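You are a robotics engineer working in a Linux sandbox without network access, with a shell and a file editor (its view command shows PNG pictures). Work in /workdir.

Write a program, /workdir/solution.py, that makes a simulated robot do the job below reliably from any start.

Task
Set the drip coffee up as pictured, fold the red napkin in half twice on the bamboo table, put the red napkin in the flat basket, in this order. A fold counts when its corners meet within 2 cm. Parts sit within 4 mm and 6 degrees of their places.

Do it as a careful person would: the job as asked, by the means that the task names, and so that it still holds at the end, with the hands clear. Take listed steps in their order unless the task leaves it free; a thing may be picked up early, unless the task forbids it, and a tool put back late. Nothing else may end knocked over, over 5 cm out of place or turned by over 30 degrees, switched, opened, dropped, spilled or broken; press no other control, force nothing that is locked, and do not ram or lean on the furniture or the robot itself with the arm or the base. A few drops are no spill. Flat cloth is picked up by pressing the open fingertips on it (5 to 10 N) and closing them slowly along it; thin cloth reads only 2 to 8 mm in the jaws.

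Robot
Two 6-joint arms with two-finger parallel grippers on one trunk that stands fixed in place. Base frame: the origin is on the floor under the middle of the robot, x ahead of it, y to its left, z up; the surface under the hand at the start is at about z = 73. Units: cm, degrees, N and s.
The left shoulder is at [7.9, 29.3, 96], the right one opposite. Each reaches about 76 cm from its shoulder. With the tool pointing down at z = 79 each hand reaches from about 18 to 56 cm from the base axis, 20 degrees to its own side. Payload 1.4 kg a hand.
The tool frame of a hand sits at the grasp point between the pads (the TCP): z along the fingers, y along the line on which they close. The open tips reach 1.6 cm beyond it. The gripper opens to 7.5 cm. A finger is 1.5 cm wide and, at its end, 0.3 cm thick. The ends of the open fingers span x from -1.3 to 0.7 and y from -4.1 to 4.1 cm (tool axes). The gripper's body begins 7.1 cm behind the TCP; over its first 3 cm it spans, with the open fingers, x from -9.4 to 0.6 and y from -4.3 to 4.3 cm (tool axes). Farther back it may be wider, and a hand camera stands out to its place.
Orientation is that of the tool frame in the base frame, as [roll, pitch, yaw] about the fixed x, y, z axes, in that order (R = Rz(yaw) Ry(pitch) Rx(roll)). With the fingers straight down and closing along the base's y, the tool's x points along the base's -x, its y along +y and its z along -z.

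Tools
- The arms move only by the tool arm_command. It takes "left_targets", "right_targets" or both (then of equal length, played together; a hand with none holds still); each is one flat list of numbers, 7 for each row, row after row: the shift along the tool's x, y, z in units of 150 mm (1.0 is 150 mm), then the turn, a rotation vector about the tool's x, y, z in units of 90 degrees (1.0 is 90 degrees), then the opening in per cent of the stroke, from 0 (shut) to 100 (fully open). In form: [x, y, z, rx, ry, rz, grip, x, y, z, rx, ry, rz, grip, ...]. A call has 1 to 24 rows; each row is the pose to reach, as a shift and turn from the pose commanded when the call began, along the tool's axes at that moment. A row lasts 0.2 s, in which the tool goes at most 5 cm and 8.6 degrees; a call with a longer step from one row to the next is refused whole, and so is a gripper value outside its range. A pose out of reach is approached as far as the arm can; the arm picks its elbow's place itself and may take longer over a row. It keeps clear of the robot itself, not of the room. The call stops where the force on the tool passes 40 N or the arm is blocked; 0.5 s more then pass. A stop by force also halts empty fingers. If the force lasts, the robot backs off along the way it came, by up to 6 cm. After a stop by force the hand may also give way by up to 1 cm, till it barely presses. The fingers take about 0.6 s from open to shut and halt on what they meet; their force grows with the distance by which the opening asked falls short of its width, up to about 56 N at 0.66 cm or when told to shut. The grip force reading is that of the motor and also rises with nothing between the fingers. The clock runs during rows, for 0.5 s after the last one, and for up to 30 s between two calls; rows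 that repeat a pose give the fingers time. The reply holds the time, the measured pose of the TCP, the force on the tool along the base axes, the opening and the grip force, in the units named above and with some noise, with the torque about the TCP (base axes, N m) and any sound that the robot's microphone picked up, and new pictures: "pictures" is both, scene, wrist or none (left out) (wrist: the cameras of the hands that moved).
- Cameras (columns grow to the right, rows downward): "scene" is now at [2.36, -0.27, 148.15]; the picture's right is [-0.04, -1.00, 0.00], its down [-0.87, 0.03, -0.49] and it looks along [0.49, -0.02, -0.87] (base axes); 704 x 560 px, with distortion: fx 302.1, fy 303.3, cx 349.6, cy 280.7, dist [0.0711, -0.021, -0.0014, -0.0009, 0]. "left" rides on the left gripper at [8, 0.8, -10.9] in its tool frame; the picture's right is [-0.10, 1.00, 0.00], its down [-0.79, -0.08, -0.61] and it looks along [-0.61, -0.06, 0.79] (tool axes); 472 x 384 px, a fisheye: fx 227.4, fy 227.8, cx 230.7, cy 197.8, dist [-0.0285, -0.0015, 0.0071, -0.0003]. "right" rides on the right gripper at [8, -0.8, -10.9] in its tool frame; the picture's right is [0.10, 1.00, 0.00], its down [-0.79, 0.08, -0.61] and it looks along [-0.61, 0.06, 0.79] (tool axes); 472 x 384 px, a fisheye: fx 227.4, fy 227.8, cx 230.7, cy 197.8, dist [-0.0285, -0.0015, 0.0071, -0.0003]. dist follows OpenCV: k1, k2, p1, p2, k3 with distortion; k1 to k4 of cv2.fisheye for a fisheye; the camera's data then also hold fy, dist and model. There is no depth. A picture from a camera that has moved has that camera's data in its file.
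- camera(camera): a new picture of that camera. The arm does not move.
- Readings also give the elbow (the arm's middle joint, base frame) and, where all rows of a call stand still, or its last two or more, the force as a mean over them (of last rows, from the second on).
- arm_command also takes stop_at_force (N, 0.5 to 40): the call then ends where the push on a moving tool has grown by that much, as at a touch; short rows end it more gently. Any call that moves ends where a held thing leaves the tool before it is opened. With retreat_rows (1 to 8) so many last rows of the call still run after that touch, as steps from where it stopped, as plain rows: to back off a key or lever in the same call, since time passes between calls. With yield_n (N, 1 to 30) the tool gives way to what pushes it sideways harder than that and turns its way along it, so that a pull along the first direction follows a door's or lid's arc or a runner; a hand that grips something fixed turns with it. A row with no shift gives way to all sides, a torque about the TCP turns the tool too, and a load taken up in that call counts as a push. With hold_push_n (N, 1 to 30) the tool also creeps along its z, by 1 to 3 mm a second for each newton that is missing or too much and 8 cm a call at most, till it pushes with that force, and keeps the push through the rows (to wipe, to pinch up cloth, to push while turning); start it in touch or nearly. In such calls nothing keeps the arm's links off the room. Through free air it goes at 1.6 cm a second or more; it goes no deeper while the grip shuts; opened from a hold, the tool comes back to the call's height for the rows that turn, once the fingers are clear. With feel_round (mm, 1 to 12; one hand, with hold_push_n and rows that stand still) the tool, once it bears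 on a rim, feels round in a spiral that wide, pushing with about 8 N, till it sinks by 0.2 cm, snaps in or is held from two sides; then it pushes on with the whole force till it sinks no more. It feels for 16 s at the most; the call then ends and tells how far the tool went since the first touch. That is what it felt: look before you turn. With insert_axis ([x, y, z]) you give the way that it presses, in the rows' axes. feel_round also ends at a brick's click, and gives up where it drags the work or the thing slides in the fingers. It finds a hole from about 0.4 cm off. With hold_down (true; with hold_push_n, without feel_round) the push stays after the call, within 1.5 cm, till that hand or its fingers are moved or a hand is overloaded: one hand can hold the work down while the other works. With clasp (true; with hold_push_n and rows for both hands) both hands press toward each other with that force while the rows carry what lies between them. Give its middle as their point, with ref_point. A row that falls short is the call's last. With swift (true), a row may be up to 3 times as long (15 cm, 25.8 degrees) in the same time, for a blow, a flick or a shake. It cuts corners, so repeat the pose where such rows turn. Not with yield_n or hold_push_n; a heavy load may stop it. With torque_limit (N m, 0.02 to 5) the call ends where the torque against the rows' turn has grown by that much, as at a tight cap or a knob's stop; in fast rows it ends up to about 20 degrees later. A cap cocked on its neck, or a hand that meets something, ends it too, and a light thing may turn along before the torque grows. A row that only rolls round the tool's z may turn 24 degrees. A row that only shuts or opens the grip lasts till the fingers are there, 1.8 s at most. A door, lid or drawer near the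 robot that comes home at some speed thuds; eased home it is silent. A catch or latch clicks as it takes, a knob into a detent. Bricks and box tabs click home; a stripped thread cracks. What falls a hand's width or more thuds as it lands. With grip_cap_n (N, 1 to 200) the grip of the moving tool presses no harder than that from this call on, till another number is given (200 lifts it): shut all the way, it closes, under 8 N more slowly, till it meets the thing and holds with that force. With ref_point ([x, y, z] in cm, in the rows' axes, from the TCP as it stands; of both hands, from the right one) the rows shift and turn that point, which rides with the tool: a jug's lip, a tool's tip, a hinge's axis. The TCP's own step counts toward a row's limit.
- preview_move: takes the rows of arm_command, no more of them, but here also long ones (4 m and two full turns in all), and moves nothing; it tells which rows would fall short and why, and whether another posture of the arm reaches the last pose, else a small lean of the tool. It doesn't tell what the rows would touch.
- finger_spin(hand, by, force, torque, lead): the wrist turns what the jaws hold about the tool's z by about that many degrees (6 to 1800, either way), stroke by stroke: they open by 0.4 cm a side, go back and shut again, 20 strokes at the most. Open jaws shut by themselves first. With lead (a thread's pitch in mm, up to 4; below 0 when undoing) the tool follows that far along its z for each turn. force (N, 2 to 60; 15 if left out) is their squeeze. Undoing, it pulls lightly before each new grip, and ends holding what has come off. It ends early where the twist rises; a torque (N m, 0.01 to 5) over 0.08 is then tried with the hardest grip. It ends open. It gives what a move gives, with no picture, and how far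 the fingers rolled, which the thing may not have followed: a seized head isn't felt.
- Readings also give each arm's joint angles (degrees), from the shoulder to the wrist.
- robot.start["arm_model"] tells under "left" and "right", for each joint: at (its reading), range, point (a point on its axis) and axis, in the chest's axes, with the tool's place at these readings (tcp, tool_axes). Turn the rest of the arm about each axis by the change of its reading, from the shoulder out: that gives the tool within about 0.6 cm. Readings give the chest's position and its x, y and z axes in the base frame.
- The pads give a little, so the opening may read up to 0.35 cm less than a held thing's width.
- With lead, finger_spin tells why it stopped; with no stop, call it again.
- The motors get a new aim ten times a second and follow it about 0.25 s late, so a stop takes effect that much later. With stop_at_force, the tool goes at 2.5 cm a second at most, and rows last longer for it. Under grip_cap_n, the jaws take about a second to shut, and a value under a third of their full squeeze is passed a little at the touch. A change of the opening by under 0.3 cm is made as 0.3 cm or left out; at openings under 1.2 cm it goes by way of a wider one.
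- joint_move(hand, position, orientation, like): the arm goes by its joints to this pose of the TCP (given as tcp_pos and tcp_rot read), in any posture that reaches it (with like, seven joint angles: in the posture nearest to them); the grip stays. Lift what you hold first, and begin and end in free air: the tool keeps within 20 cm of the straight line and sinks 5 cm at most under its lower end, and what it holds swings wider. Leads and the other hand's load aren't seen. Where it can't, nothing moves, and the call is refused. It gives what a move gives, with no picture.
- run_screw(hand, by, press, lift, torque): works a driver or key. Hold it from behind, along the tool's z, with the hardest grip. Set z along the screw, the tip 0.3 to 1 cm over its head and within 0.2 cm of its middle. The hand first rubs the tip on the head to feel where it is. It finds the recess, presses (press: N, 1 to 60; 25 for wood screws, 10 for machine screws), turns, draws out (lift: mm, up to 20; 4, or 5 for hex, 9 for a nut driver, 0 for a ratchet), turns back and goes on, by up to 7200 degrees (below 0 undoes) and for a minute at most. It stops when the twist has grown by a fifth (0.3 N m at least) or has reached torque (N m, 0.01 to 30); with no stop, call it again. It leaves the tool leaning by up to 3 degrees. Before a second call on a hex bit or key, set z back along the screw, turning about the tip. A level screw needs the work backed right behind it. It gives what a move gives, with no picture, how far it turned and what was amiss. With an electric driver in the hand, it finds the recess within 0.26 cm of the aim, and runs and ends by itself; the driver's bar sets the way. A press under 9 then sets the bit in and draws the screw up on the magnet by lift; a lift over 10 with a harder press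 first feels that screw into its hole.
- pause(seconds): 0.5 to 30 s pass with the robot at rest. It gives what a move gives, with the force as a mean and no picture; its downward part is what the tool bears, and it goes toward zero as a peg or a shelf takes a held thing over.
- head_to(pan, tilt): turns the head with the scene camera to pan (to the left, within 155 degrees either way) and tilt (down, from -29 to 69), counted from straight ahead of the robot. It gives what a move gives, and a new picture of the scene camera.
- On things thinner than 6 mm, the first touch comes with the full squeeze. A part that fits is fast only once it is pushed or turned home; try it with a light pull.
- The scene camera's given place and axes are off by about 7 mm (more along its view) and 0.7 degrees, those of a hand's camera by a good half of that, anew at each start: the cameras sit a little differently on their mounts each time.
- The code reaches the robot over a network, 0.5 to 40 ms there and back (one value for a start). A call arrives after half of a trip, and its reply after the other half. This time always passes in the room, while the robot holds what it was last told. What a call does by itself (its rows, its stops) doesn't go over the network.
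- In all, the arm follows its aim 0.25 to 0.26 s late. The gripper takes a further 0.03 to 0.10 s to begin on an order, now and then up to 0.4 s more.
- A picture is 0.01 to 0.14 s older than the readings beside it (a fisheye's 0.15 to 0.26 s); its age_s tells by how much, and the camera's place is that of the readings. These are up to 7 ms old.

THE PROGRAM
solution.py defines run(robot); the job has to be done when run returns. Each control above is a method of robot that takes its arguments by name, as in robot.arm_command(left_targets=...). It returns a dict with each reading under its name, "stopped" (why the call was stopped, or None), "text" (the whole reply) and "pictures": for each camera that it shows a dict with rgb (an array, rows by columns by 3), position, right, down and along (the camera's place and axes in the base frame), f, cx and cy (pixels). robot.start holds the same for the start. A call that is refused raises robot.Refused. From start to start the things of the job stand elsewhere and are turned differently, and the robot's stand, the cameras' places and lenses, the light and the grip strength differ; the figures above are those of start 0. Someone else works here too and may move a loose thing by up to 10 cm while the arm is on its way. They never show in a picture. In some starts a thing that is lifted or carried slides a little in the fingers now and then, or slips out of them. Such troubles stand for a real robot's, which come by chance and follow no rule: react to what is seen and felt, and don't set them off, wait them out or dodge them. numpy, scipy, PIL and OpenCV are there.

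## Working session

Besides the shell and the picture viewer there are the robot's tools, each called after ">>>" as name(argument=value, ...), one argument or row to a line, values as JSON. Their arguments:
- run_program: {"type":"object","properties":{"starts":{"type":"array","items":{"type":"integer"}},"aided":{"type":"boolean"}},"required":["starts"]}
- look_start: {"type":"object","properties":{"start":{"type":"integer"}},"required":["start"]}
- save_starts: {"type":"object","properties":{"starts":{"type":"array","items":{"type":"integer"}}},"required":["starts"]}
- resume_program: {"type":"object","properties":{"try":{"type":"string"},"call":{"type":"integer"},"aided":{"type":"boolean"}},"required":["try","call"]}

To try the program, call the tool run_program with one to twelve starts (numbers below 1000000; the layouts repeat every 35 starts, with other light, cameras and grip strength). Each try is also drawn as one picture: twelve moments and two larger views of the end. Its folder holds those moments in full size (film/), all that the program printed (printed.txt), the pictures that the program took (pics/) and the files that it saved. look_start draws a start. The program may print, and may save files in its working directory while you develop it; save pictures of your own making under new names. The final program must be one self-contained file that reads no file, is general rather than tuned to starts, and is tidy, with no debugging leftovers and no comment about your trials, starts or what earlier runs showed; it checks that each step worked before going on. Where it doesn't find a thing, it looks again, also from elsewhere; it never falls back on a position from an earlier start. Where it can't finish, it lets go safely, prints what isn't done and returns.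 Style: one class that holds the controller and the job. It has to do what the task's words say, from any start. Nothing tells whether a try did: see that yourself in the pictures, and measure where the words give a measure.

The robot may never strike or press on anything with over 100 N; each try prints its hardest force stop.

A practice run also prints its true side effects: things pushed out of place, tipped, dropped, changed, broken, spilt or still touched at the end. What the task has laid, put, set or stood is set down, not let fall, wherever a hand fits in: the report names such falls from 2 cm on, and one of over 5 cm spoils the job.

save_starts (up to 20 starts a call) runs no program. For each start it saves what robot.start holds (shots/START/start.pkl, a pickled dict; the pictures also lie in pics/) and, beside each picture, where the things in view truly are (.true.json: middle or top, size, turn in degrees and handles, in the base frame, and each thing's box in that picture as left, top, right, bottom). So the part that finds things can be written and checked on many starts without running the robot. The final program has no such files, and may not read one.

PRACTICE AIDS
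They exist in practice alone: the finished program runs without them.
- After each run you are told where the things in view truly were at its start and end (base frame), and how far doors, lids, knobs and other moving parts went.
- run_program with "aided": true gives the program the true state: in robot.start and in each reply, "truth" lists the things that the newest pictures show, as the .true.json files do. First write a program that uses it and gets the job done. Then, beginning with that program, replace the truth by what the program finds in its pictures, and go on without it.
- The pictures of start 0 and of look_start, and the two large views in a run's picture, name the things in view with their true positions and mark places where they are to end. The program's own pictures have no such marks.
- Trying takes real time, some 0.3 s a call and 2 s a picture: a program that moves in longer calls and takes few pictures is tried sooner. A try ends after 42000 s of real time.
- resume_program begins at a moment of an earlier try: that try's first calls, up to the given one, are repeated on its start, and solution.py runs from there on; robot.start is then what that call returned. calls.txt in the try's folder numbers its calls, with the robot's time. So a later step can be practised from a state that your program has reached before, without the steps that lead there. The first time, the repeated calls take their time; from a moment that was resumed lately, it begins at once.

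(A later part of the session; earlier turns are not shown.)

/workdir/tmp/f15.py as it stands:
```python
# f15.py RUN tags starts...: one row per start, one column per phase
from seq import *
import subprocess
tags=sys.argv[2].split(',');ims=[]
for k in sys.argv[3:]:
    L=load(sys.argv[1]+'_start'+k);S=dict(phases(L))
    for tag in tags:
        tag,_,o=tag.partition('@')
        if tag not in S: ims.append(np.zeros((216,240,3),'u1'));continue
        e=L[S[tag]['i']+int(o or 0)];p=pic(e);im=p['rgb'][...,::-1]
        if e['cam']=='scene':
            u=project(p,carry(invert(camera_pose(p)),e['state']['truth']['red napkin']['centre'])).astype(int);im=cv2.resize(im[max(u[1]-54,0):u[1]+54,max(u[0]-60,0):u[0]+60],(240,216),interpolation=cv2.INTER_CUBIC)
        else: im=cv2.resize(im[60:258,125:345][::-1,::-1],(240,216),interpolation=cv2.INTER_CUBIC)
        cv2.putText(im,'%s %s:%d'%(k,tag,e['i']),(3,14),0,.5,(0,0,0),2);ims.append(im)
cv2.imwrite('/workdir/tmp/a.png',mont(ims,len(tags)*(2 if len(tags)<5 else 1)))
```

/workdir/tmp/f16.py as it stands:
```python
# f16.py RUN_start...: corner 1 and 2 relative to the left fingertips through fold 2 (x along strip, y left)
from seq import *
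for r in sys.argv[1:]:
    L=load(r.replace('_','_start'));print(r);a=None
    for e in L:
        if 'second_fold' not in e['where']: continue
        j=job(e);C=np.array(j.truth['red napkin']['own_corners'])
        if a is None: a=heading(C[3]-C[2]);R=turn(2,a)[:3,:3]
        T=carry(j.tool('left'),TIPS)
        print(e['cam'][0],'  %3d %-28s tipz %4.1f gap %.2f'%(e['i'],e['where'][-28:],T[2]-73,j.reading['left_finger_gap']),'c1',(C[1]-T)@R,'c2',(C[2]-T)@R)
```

View /workdir/tmp/a.png

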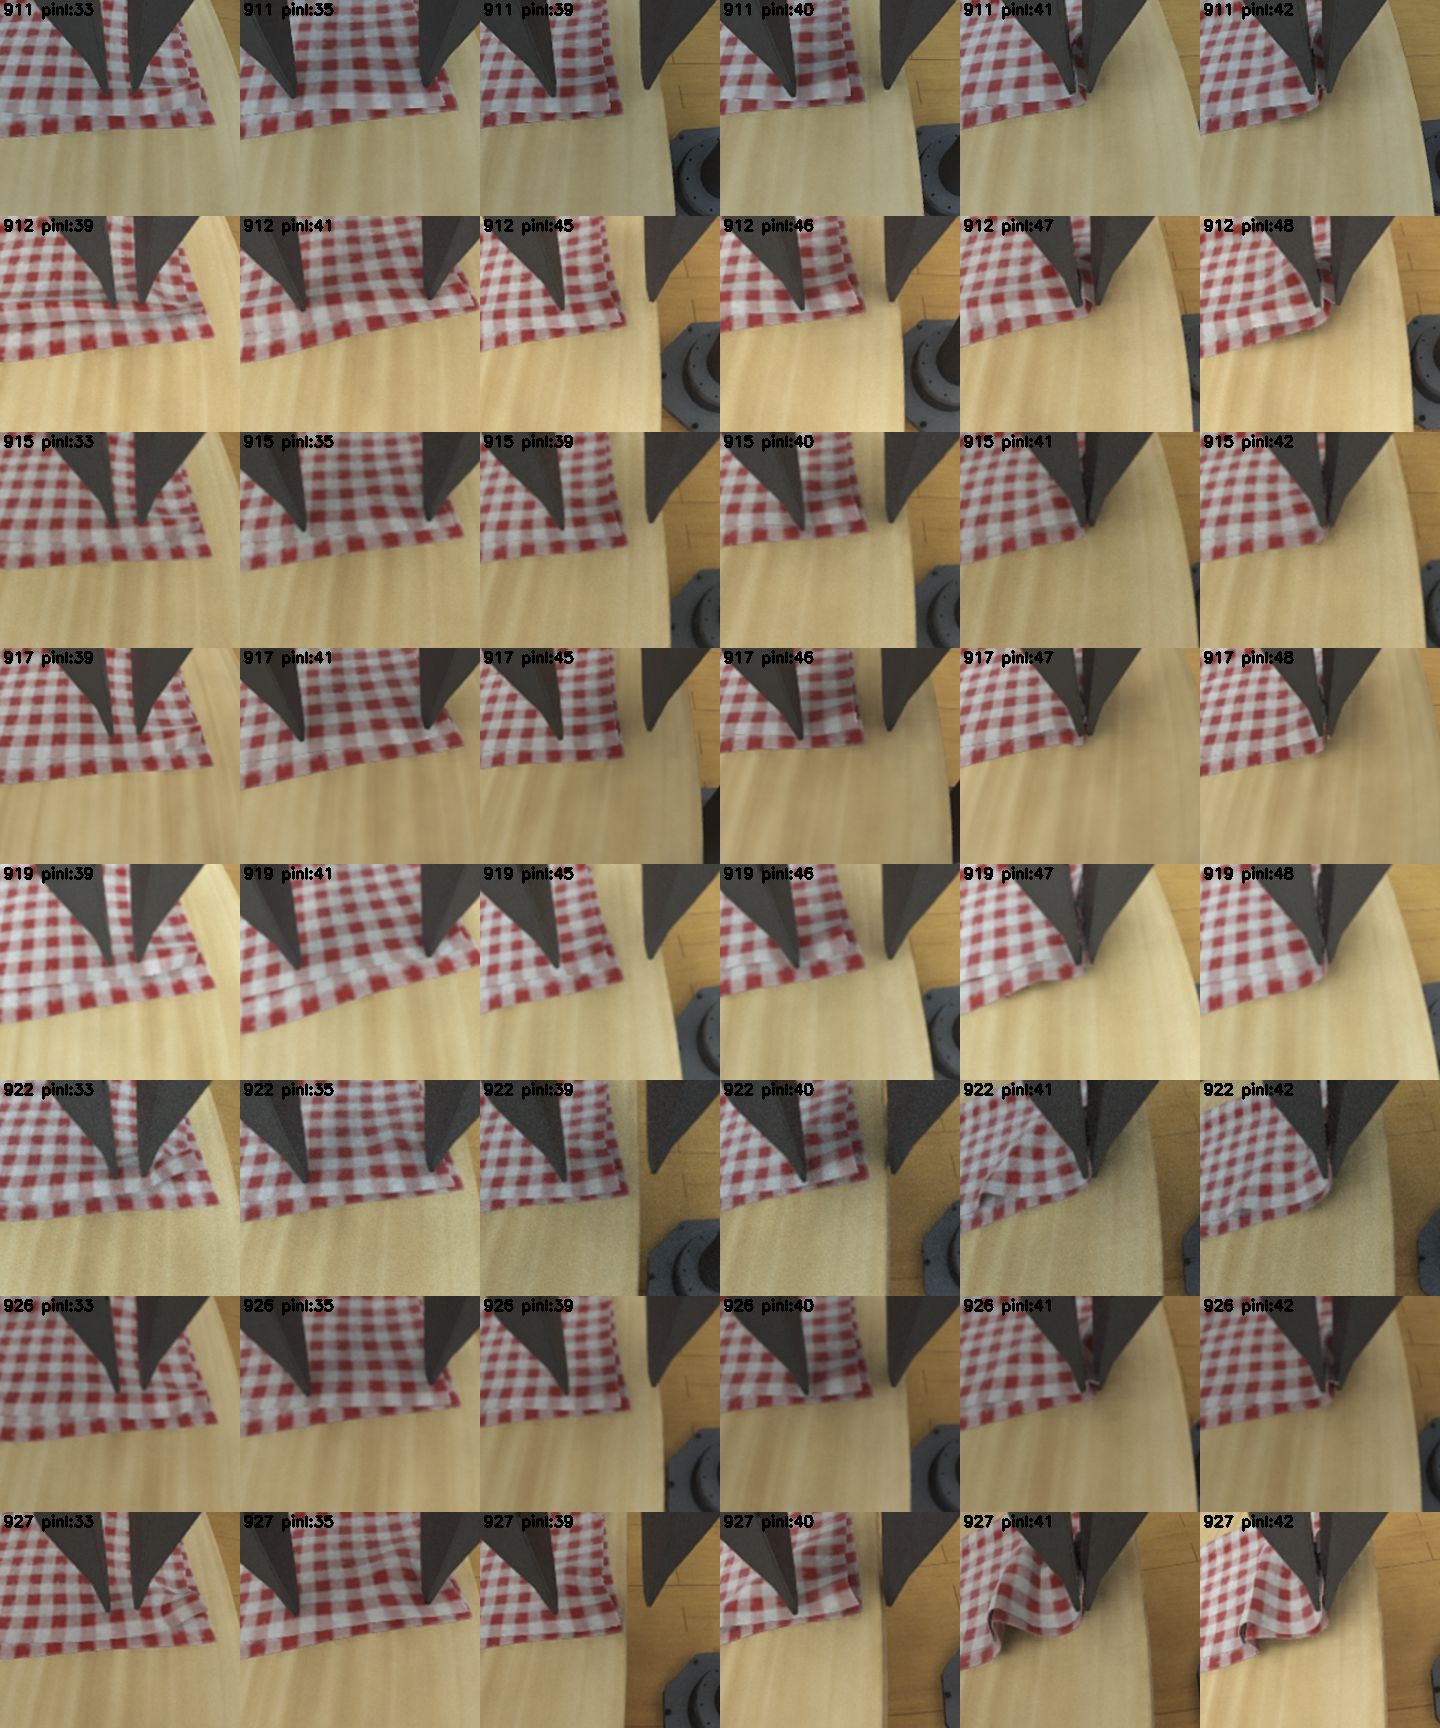

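```bash
cd /workdir/tmp; python3 f15.py 044 opnl@-1,opnl,opnl@1,opnl@2,opnl@3,F2@-2 911 912 915 917 919 922 926 927; python3 f16.py 044_917 044_919 044_926 044_911 044_922 044_915| grep -v "^r\|travel\|flatten" | cut -c1-120 | awk '/^044/{print;n=0;next} {n++; if(n==3||n==4||n==5||n>9) print}'
```

```text
044_917
l    46 d_fold>pinch>pressed>pressed tipz  0.1 gap 4.96 c1 [-1.32  0.12  0.32] c2 [-1.7   1.08  0.02]
l    47 second_fold>pinch            tipz  0.1 gap 0.26 c1 [-0.61 -0.25  0.52] c2 [-0.66  0.97  0.52]
l    48 second_fold>pinch>rise       tipz  1.8 gap 0.22 c1 [-0.63 -0.3   0.4 ] c2 [-0.66  1.01  0.5 ]
l    63 second_fold>lead             tipz  1.7 gap 0.22 c1 [-0.17  0.03  0.48] c2 [-0.12  1.24 -0.02]
l    68 second_fold>lead             tipz  1.3 gap 0.22 c1 [-0.17 -0.01  0.44] c2 [-0.21  1.21  0.14]
l    69 second_fold>open_toward      tipz  0.9 gap 2.96 c1 [-0.19  0.03  1.83] c2 [-0.69  1.61  1.43]
l    70 second_fold>open_back        tipz  0.4 gap 2.96 c1 [-0.39 -0.41  1.56] c2 [-1.31  1.12  1.06]
l    71 second_fold>rise             tipz  7.0 gap 4.96 c1 [ 3.18  1.57 -5.58] c2 [ 2.01  2.63 -5.58]
l    72 second_fold>pat>touch        tipz  2.5 gap 0.00 c1 [ 2.09  1.6  -1.12] c2 [ 0.92  2.66 -1.12]
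l    73 second_fold>pat>touch        tipz  0.2 gap 0.00 c1 [2.27 1.57 1.16] c2 [1.02 2.84 0.56]
l    74 second_fold>pat>rise         tipz  5.6 gap 0.00 c1 [ 2.52  1.49 -4.16] c2 [ 1.46  2.64 -4.56]
l    75 second_fold>retire>rise      tipz  8.1 gap 0.00 c1 [ 2.57  1.39 -6.69] c2 [ 1.51  2.54 -7.09]
044_919
l    46 d_fold>pinch>pressed>pressed tipz  0.0 gap 5.01 c1 [-0.84 -0.66  0.26] c2 [-1.45  0.65  0.06]
l    47 second_fold>pinch            tipz  0.0 gap 0.41 c1 [-0.79 -0.61  2.78] c2 [-0.44  0.35  0.28]
l    48 second_fold>pinch>rise       tipz  0.9 gap 0.21 c1 [-0.48 -0.56  2.67] c2 [-0.23  0.42  0.27]
l    63 second_fold>lead             tipz  1.7 gap 0.21 c1 [-0.03  0.79  2.64] c2 [ 0.    0.99 -0.06]
l    68 second_fold>lead             tipz  1.1 gap 0.21 c1 [-0.02  0.83  2.64] c2 [ 0.01  1.03 -0.06]
l    69 second_fold>open_toward      tipz  1.6 gap 1.04 c1 [0.29 0.73 2.48] c2 [-0.45  1.85 -0.12]
l    70 second_fold>rise             tipz  7.9 gap 1.04 c1 [ 2.61  2.51 -7.64] c2 [ 1.84  3.44 -6.84]
l    71 second_fold>pat>touch        tipz  2.7 gap 0.00 c1 [ 2.65  2.26 -2.39] c2 [ 1.88  3.18 -1.59]
l    72 second_fold>pat>touch        tipz  0.3 gap 0.00 c1 [2.92 2.62 0.14] c2 [2.25 3.53 0.84]
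l    73 second_fold>pat>rise         tipz  5.6 gap 0.00 c1 [ 3.08  2.73 -5.3 ] c2 [ 2.33  3.75 -4.5 ]
l    74 second_fold>retire>rise      tipz  8.2 gap 0.00 c1 [ 3.04  2.72 -7.95] c2 [ 2.28  3.74 -7.15]
044_926
l    40 d_fold>pinch>pressed>pressed tipz  0.0 gap 4.97 c1 [-0.22  1.22  0.58] c2 [-0.89  1.44  0.08]
l    41 second_fold>pinch            tipz  0.0 gap 0.72 c1 [-0.16  1.13  1.08] c2 [0.3  1.46 0.58]
l    42 second_fold>pinch>rise       tipz  1.0 gap 0.70 c1 [-0.08  1.21  1.05] c2 [0.37 1.44 0.45]
l    57 second_fold>lead             tipz  1.8 gap 0.70 c1 [0.09 0.93 0.81] c2 [0.52 1.06 0.31]
l    62 second_fold>lead             tipz  1.2 gap 0.70 c1 [0.09 1.   0.85] c2 [0.6  1.01 0.35]
l    63 second_fold>open_toward      tipz  1.3 gap 0.94 c1 [0.13 0.59 0.38] c2 [0.3  0.96 0.68]
l    64 second_fold>rise             tipz  7.6 gap 0.95 c1 [0.22 0.52 0.3 ] c2 [0.48 0.88 0.8 ]
l    65 second_fold>pat>touch        tipz  2.5 gap 0.31 c1 [0.38 0.54 0.46] c2 [0.47 0.52 1.06]
l    66 second_fold>pat>touch        tipz  0.6 gap 0.31 c1 [0.43 0.43 0.58] c2 [0.43 0.43 1.18]
l    67 second_fold>pat>rise         tipz  6.0 gap 0.31 c1 [0.49 0.46 0.52] c2 [0.49 0.46 1.12]
l    68 second_fold>retire>rise      tipz  8.8 gap 0.31 c1 [0.42 0.44 0.54] c2 [0.52 0.42 1.14]
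044_911
l    40 d_fold>pinch>pressed>pressed tipz  0.1 gap 4.96 c1 [-0.57  0.25  0.18] c2 [-1.33  0.63 -0.02]
l    41 second_fold>pinch            tipz  0.1 gap 0.68 c1 [-0.24 -0.18  0.15] c2 [0.02 0.39 0.65]
l    42 second_fold>pinch>rise       tipz  1.6 gap 0.64 c1 [-0.2  -0.22  0.17] c2 [0.07 0.36 0.77]
l    57 second_fold>lead             tipz  1.8 gap 0.62 c1 [ 0.14 -0.55  0.25] c2 [-6.49 -5.06 -0.55]
l    62 second_fold>lead             tipz  1.0 gap 0.62 c1 [ 0.11 -0.48  0.29] c2 [-5.18 -5.63  1.09]
l    63 second_fold>open_toward      tipz  1.1 gap 7.40 c1 [0.07 0.31 1.84] c2 [ 0.2  -1.31  1.04]
l    64 second_fold>comb             tipz  0.3 gap 7.40 c1 [-0.12  0.61  2.46] c2 [-0.09 -1.    1.76]
l    65 second_fold>comb             tipz  0.3 gap 2.36 c1 [-0.76  1.21  1.29] c2 [-0.21 -2.07  1.49]
l    66 second_fold>rise             tipz  5.7 gap 2.38 c1 [-1.26  1.27 -3.78] c2 [-0.72 -1.1  -4.38]
l    67 second_fold>pat>touch        tipz  2.4 gap 0.00 c1 [ 1.16  0.49 -0.52] c2 [ 1.7  -1.88 -1.12]
l    68 second_fold>pat>touch        tipz  0.1 gap 0.00 c1 [1.26 0.9  1.06] c2 [ 1.85 -1.98  0.66]
l    69 second_fold>pat>rise         tipz  5.9 gap 0.00 c1 [ 1.21  0.74 -4.08] c2 [ 1.64 -1.73 -4.68]
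l    70 second_fold>retire>rise      tipz  8.5 gap 0.00 c1 [ 1.21  0.69 -6.66] c2 [ 1.64 -1.77 -7.26]
044_922
l    40 d_fold>pinch>pressed>pressed tipz -0.1 gap 5.00 c1 [-1.07  1.12  0.65] c2 [-1.62  1.43  0.25]
l    41 second_fold>pinch            tipz  0.4 gap 0.21 c1 [-1.02  0.86  2.39] c2 [-1.09  0.46  2.09]
l    42 second_fold>pinch>rise       tipz  2.1 gap 0.21 c1 [-0.97  0.65  2.44] c2 [-1.02  0.36  2.14]
l    57 second_fold>lead             tipz  1.9 gap 0.21 c1 [-0.32  1.62  2.17] c2 [-0.49  1.25  2.07]
l    62 second_fold>lead             tipz  1.2 gap 0.21 c1 [-0.28  1.76  2.23] c2 [-0.37  1.27  2.03]
l    63 second_fold>open_toward      tipz  0.9 gap 2.98 c1 [0.76 1.   3.05] c2 [0.15 1.51 1.85]
l    64 second_fold>open_back        tipz  0.8 gap 2.98 c1 [0.84 1.05 3.21] c2 [0.29 1.96 1.71]
l    65 second_fold>rise             tipz  7.0 gap 4.98 c1 [ 2.33  2.7  -6.33] c2 [ 0.63  2.29 -6.03]
l    66 second_fold>pat>touch        tipz  2.6 gap 0.00 c1 [ 1.35  2.75 -1.87] c2 [-0.35  2.35 -1.57]
l    67 second_fold>pat>touch        tipz  0.6 gap 0.00 c1 [ 1.83  2.73 -0.47] c2 [ 0.13  2.33 -0.47]
l    68 second_fold>pat>rise         tipz  5.8 gap 0.00 c1 [ 2.22  2.41 -5.16] c2 [ 0.52  2.   -5.06]
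l    69 second_fold>retire>rise      tipz  8.4 gap 0.00 c1 [ 2.34  2.28 -7.83] c2 [ 0.64  1.88 -7.73]
044_915
l    40 d_fold>pinch>pressed>pressed tipz  0.1 gap 5.02 c1 [-1.27  0.15  0.17] c2 [-1.56  0.9   0.07]
l    41 second_fold>pinch            tipz  0.1 gap 0.21 c1 [-0.52 -1.14  1.37] c2 [-0.45  0.77  0.77]
l    42 second_fold>pinch>rise       tipz  0.9 gap 0.21 c1 [-0.52 -1.1   1.26] c2 [-0.55  0.82  0.76]
l    57 second_fold>lead             tipz  1.8 gap 0.21 c1 [-0.45 -0.93  1.72] c2 [-0.5   0.8   0.62]
l    62 second_fold>lead             tipz  1.1 gap 0.21 c1 [-0.45 -0.91  1.67] c2 [-0.5   0.82  0.57]
l    63 second_fold>open_toward      tipz  1.5 gap 0.84 c1 [-0.76 -1.23  1.38] c2 [-0.8   0.59  1.68]
l    64 second_fold>rise             tipz  7.8 gap 0.84 c1 [ 1.6   0.09 -6.89] c2 [ 1.46  1.22 -6.79]
l    65 second_fold>pat>touch        tipz  2.6 gap 0.00 c1 [ 1.82 -0.03 -1.67] c2 [ 1.68  1.1  -1.57]
l    66 second_fold>pat>touch        tipz  0.2 gap 0.00 c1 [2.09 0.07 0.58] c2 [1.85 1.22 0.68]
l    67 second_fold>pat>rise         tipz  5.6 gap 0.00 c1 [ 2.3   0.05 -4.72] c2 [ 2.15  1.08 -4.72]
l    68 second_fold>retire>rise      tipz  8.4 gap 0.00 c1 [ 2.32  0.01 -7.5 ] c2 [ 2.17  1.04 -7.5 ]
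```

View /workdir/tmp/a.png

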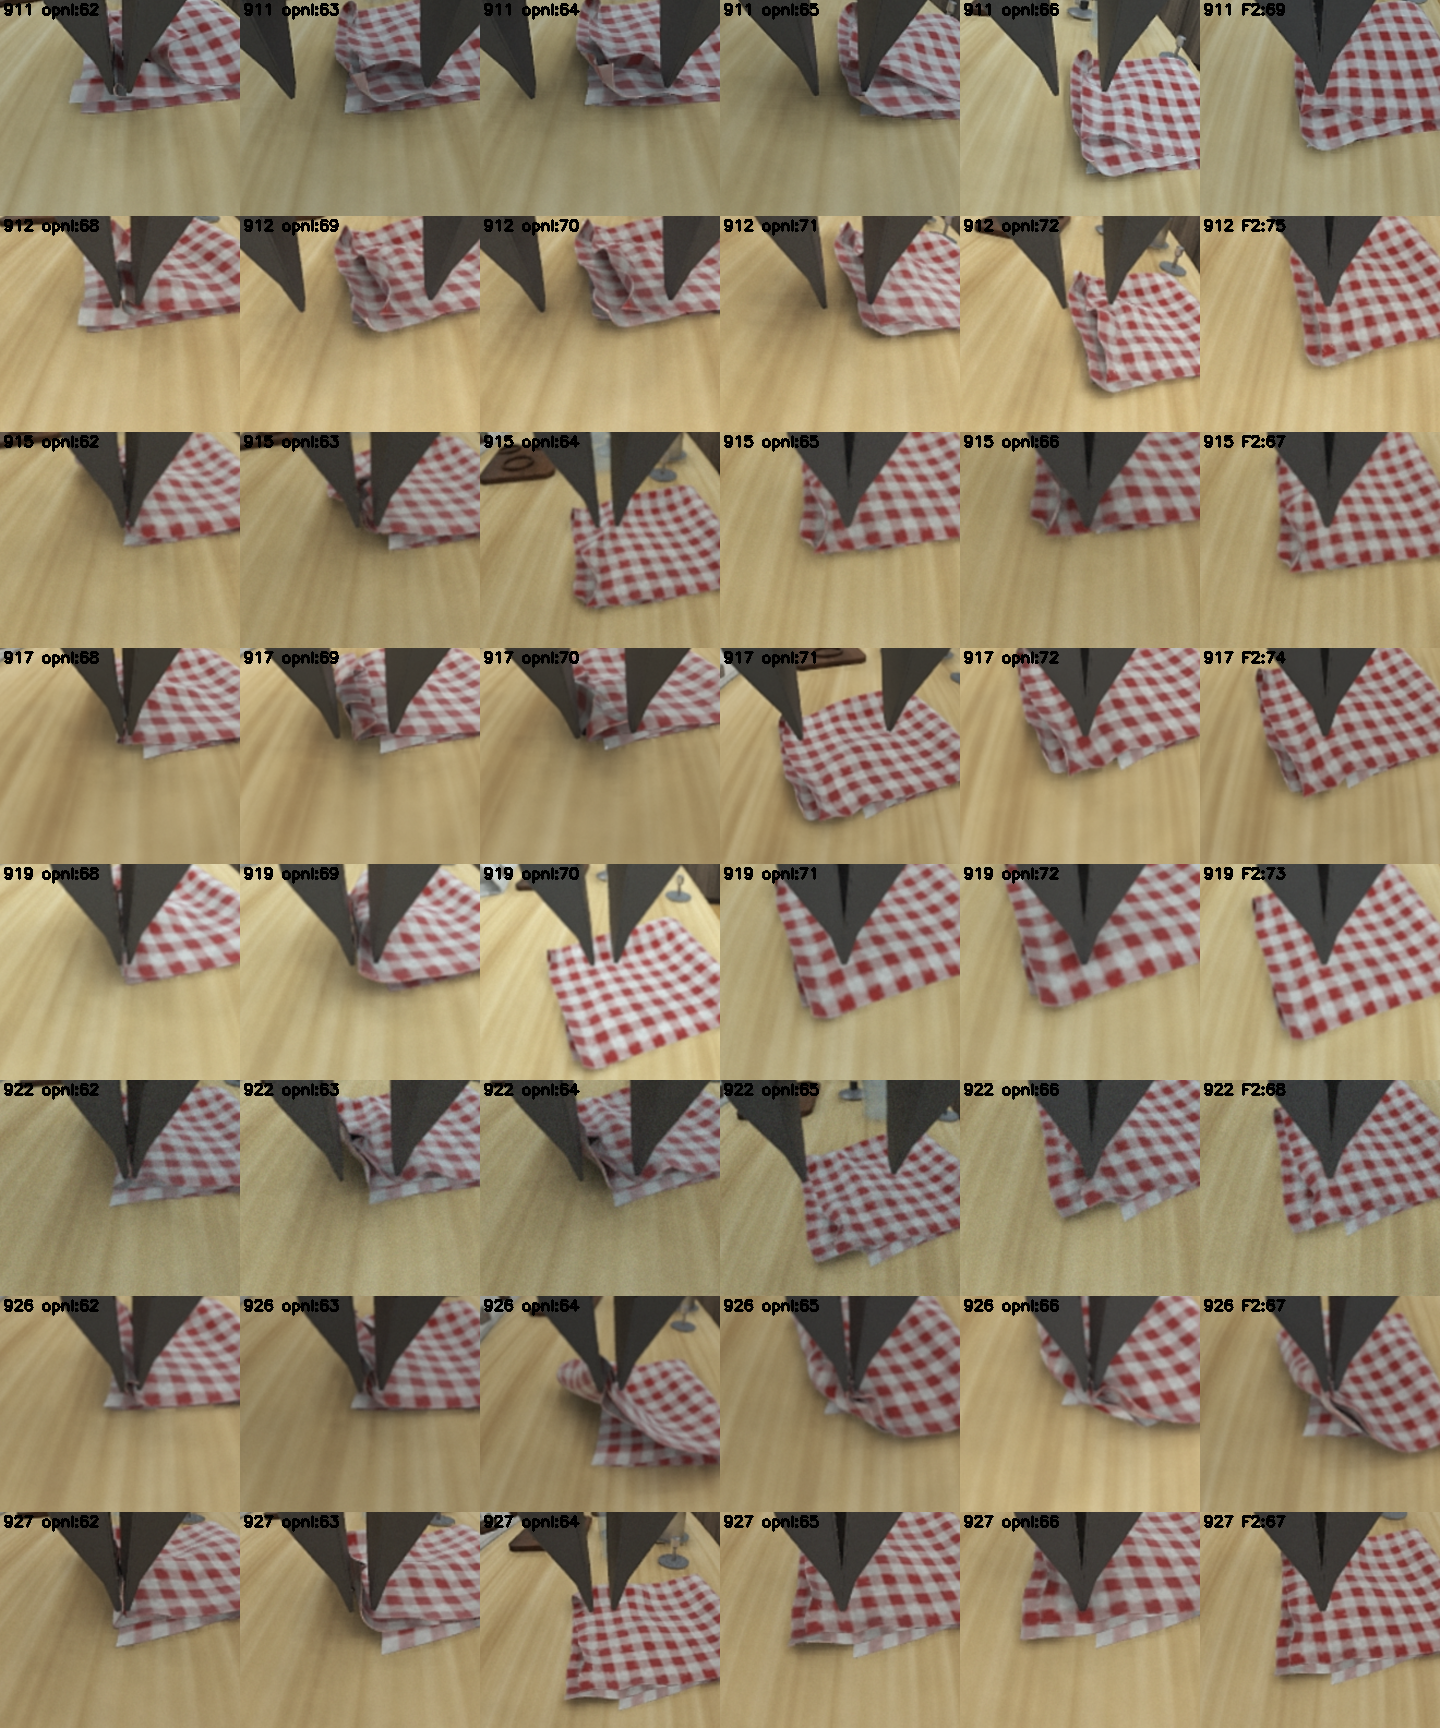

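```bash
cd /workdir; wc -l src/*.py; cat build.sh; ls tmp | head -100
```

```text
  159 src/10_geom.py
   80 src/20_shapes.py
  233 src/30_vision.py
   88 src/35_search.py
  213 src/40_plan.py
   81 src/45_cloth.py
  349 src/50_class.py
  165 src/60_coffee.py
  423 src/70_napkin.py
   58 src/80_run.py
 1849 total
#!/bin/bash
cd /workdir; cat src/[0-9]*.py > tmp/core.py
cp tmp/core.py solution.py; for f in "$@"; do cat tmp/$f.py >> solution.py; done
python3 -c "import ast;ast.parse(open('/workdir/solution.py').read())"
40_plan_v3.txt
45_hang_v4.txt
45_tent_v5.txt
70_edge_v1.txt
70_edge_v3.txt
70_hang_v4.txt
70_tent_v2.txt
70_tent_v5.txt
70_v10.py
70_v11.py
70_v6.py
70_v8.py
70_v9.py
V.pkl
V2.pkl
a.png
acc.pkl
b.png
base.py
base2.py
cam.py
col.py
core.py
cs.py
dbg.py
e.py
e1.py
e10.py
e11.py
e16.py
e2.py
e3.py
e4.py
e44.py
e5.py
e6.py
e9.py
ed.py
edge1.py
err0.py
err1.py
expo.py
f10.py
f11.py
f12.py
f13.py
f14.py
f15.py
f16.py
f17.py
f18.py
f2.py
f3.py
f4.py
f5.py
f6.py
f7.py
f8.py
f9.py
fing0.py
fing1.py
fit0.py
fric.py
fs.py
g1.py
g2.py
g3.py
g4.py
g5.py
g6.py
g7.py
g8.py
geo.py
geo1.py
geo2.py
h1.py
h2.py
h3.py
h4.py
h5.py
h6.py
held.pkl
kin.py
kin0.py
lay.py
lay2.py
layouts.pkl
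lg.py
m0.png
m1.png
m1.txt
m2.png
m2.txt
mock.py
mom.py
mont.py
nap0.py
nl.py
o.txt
o1.txt
```

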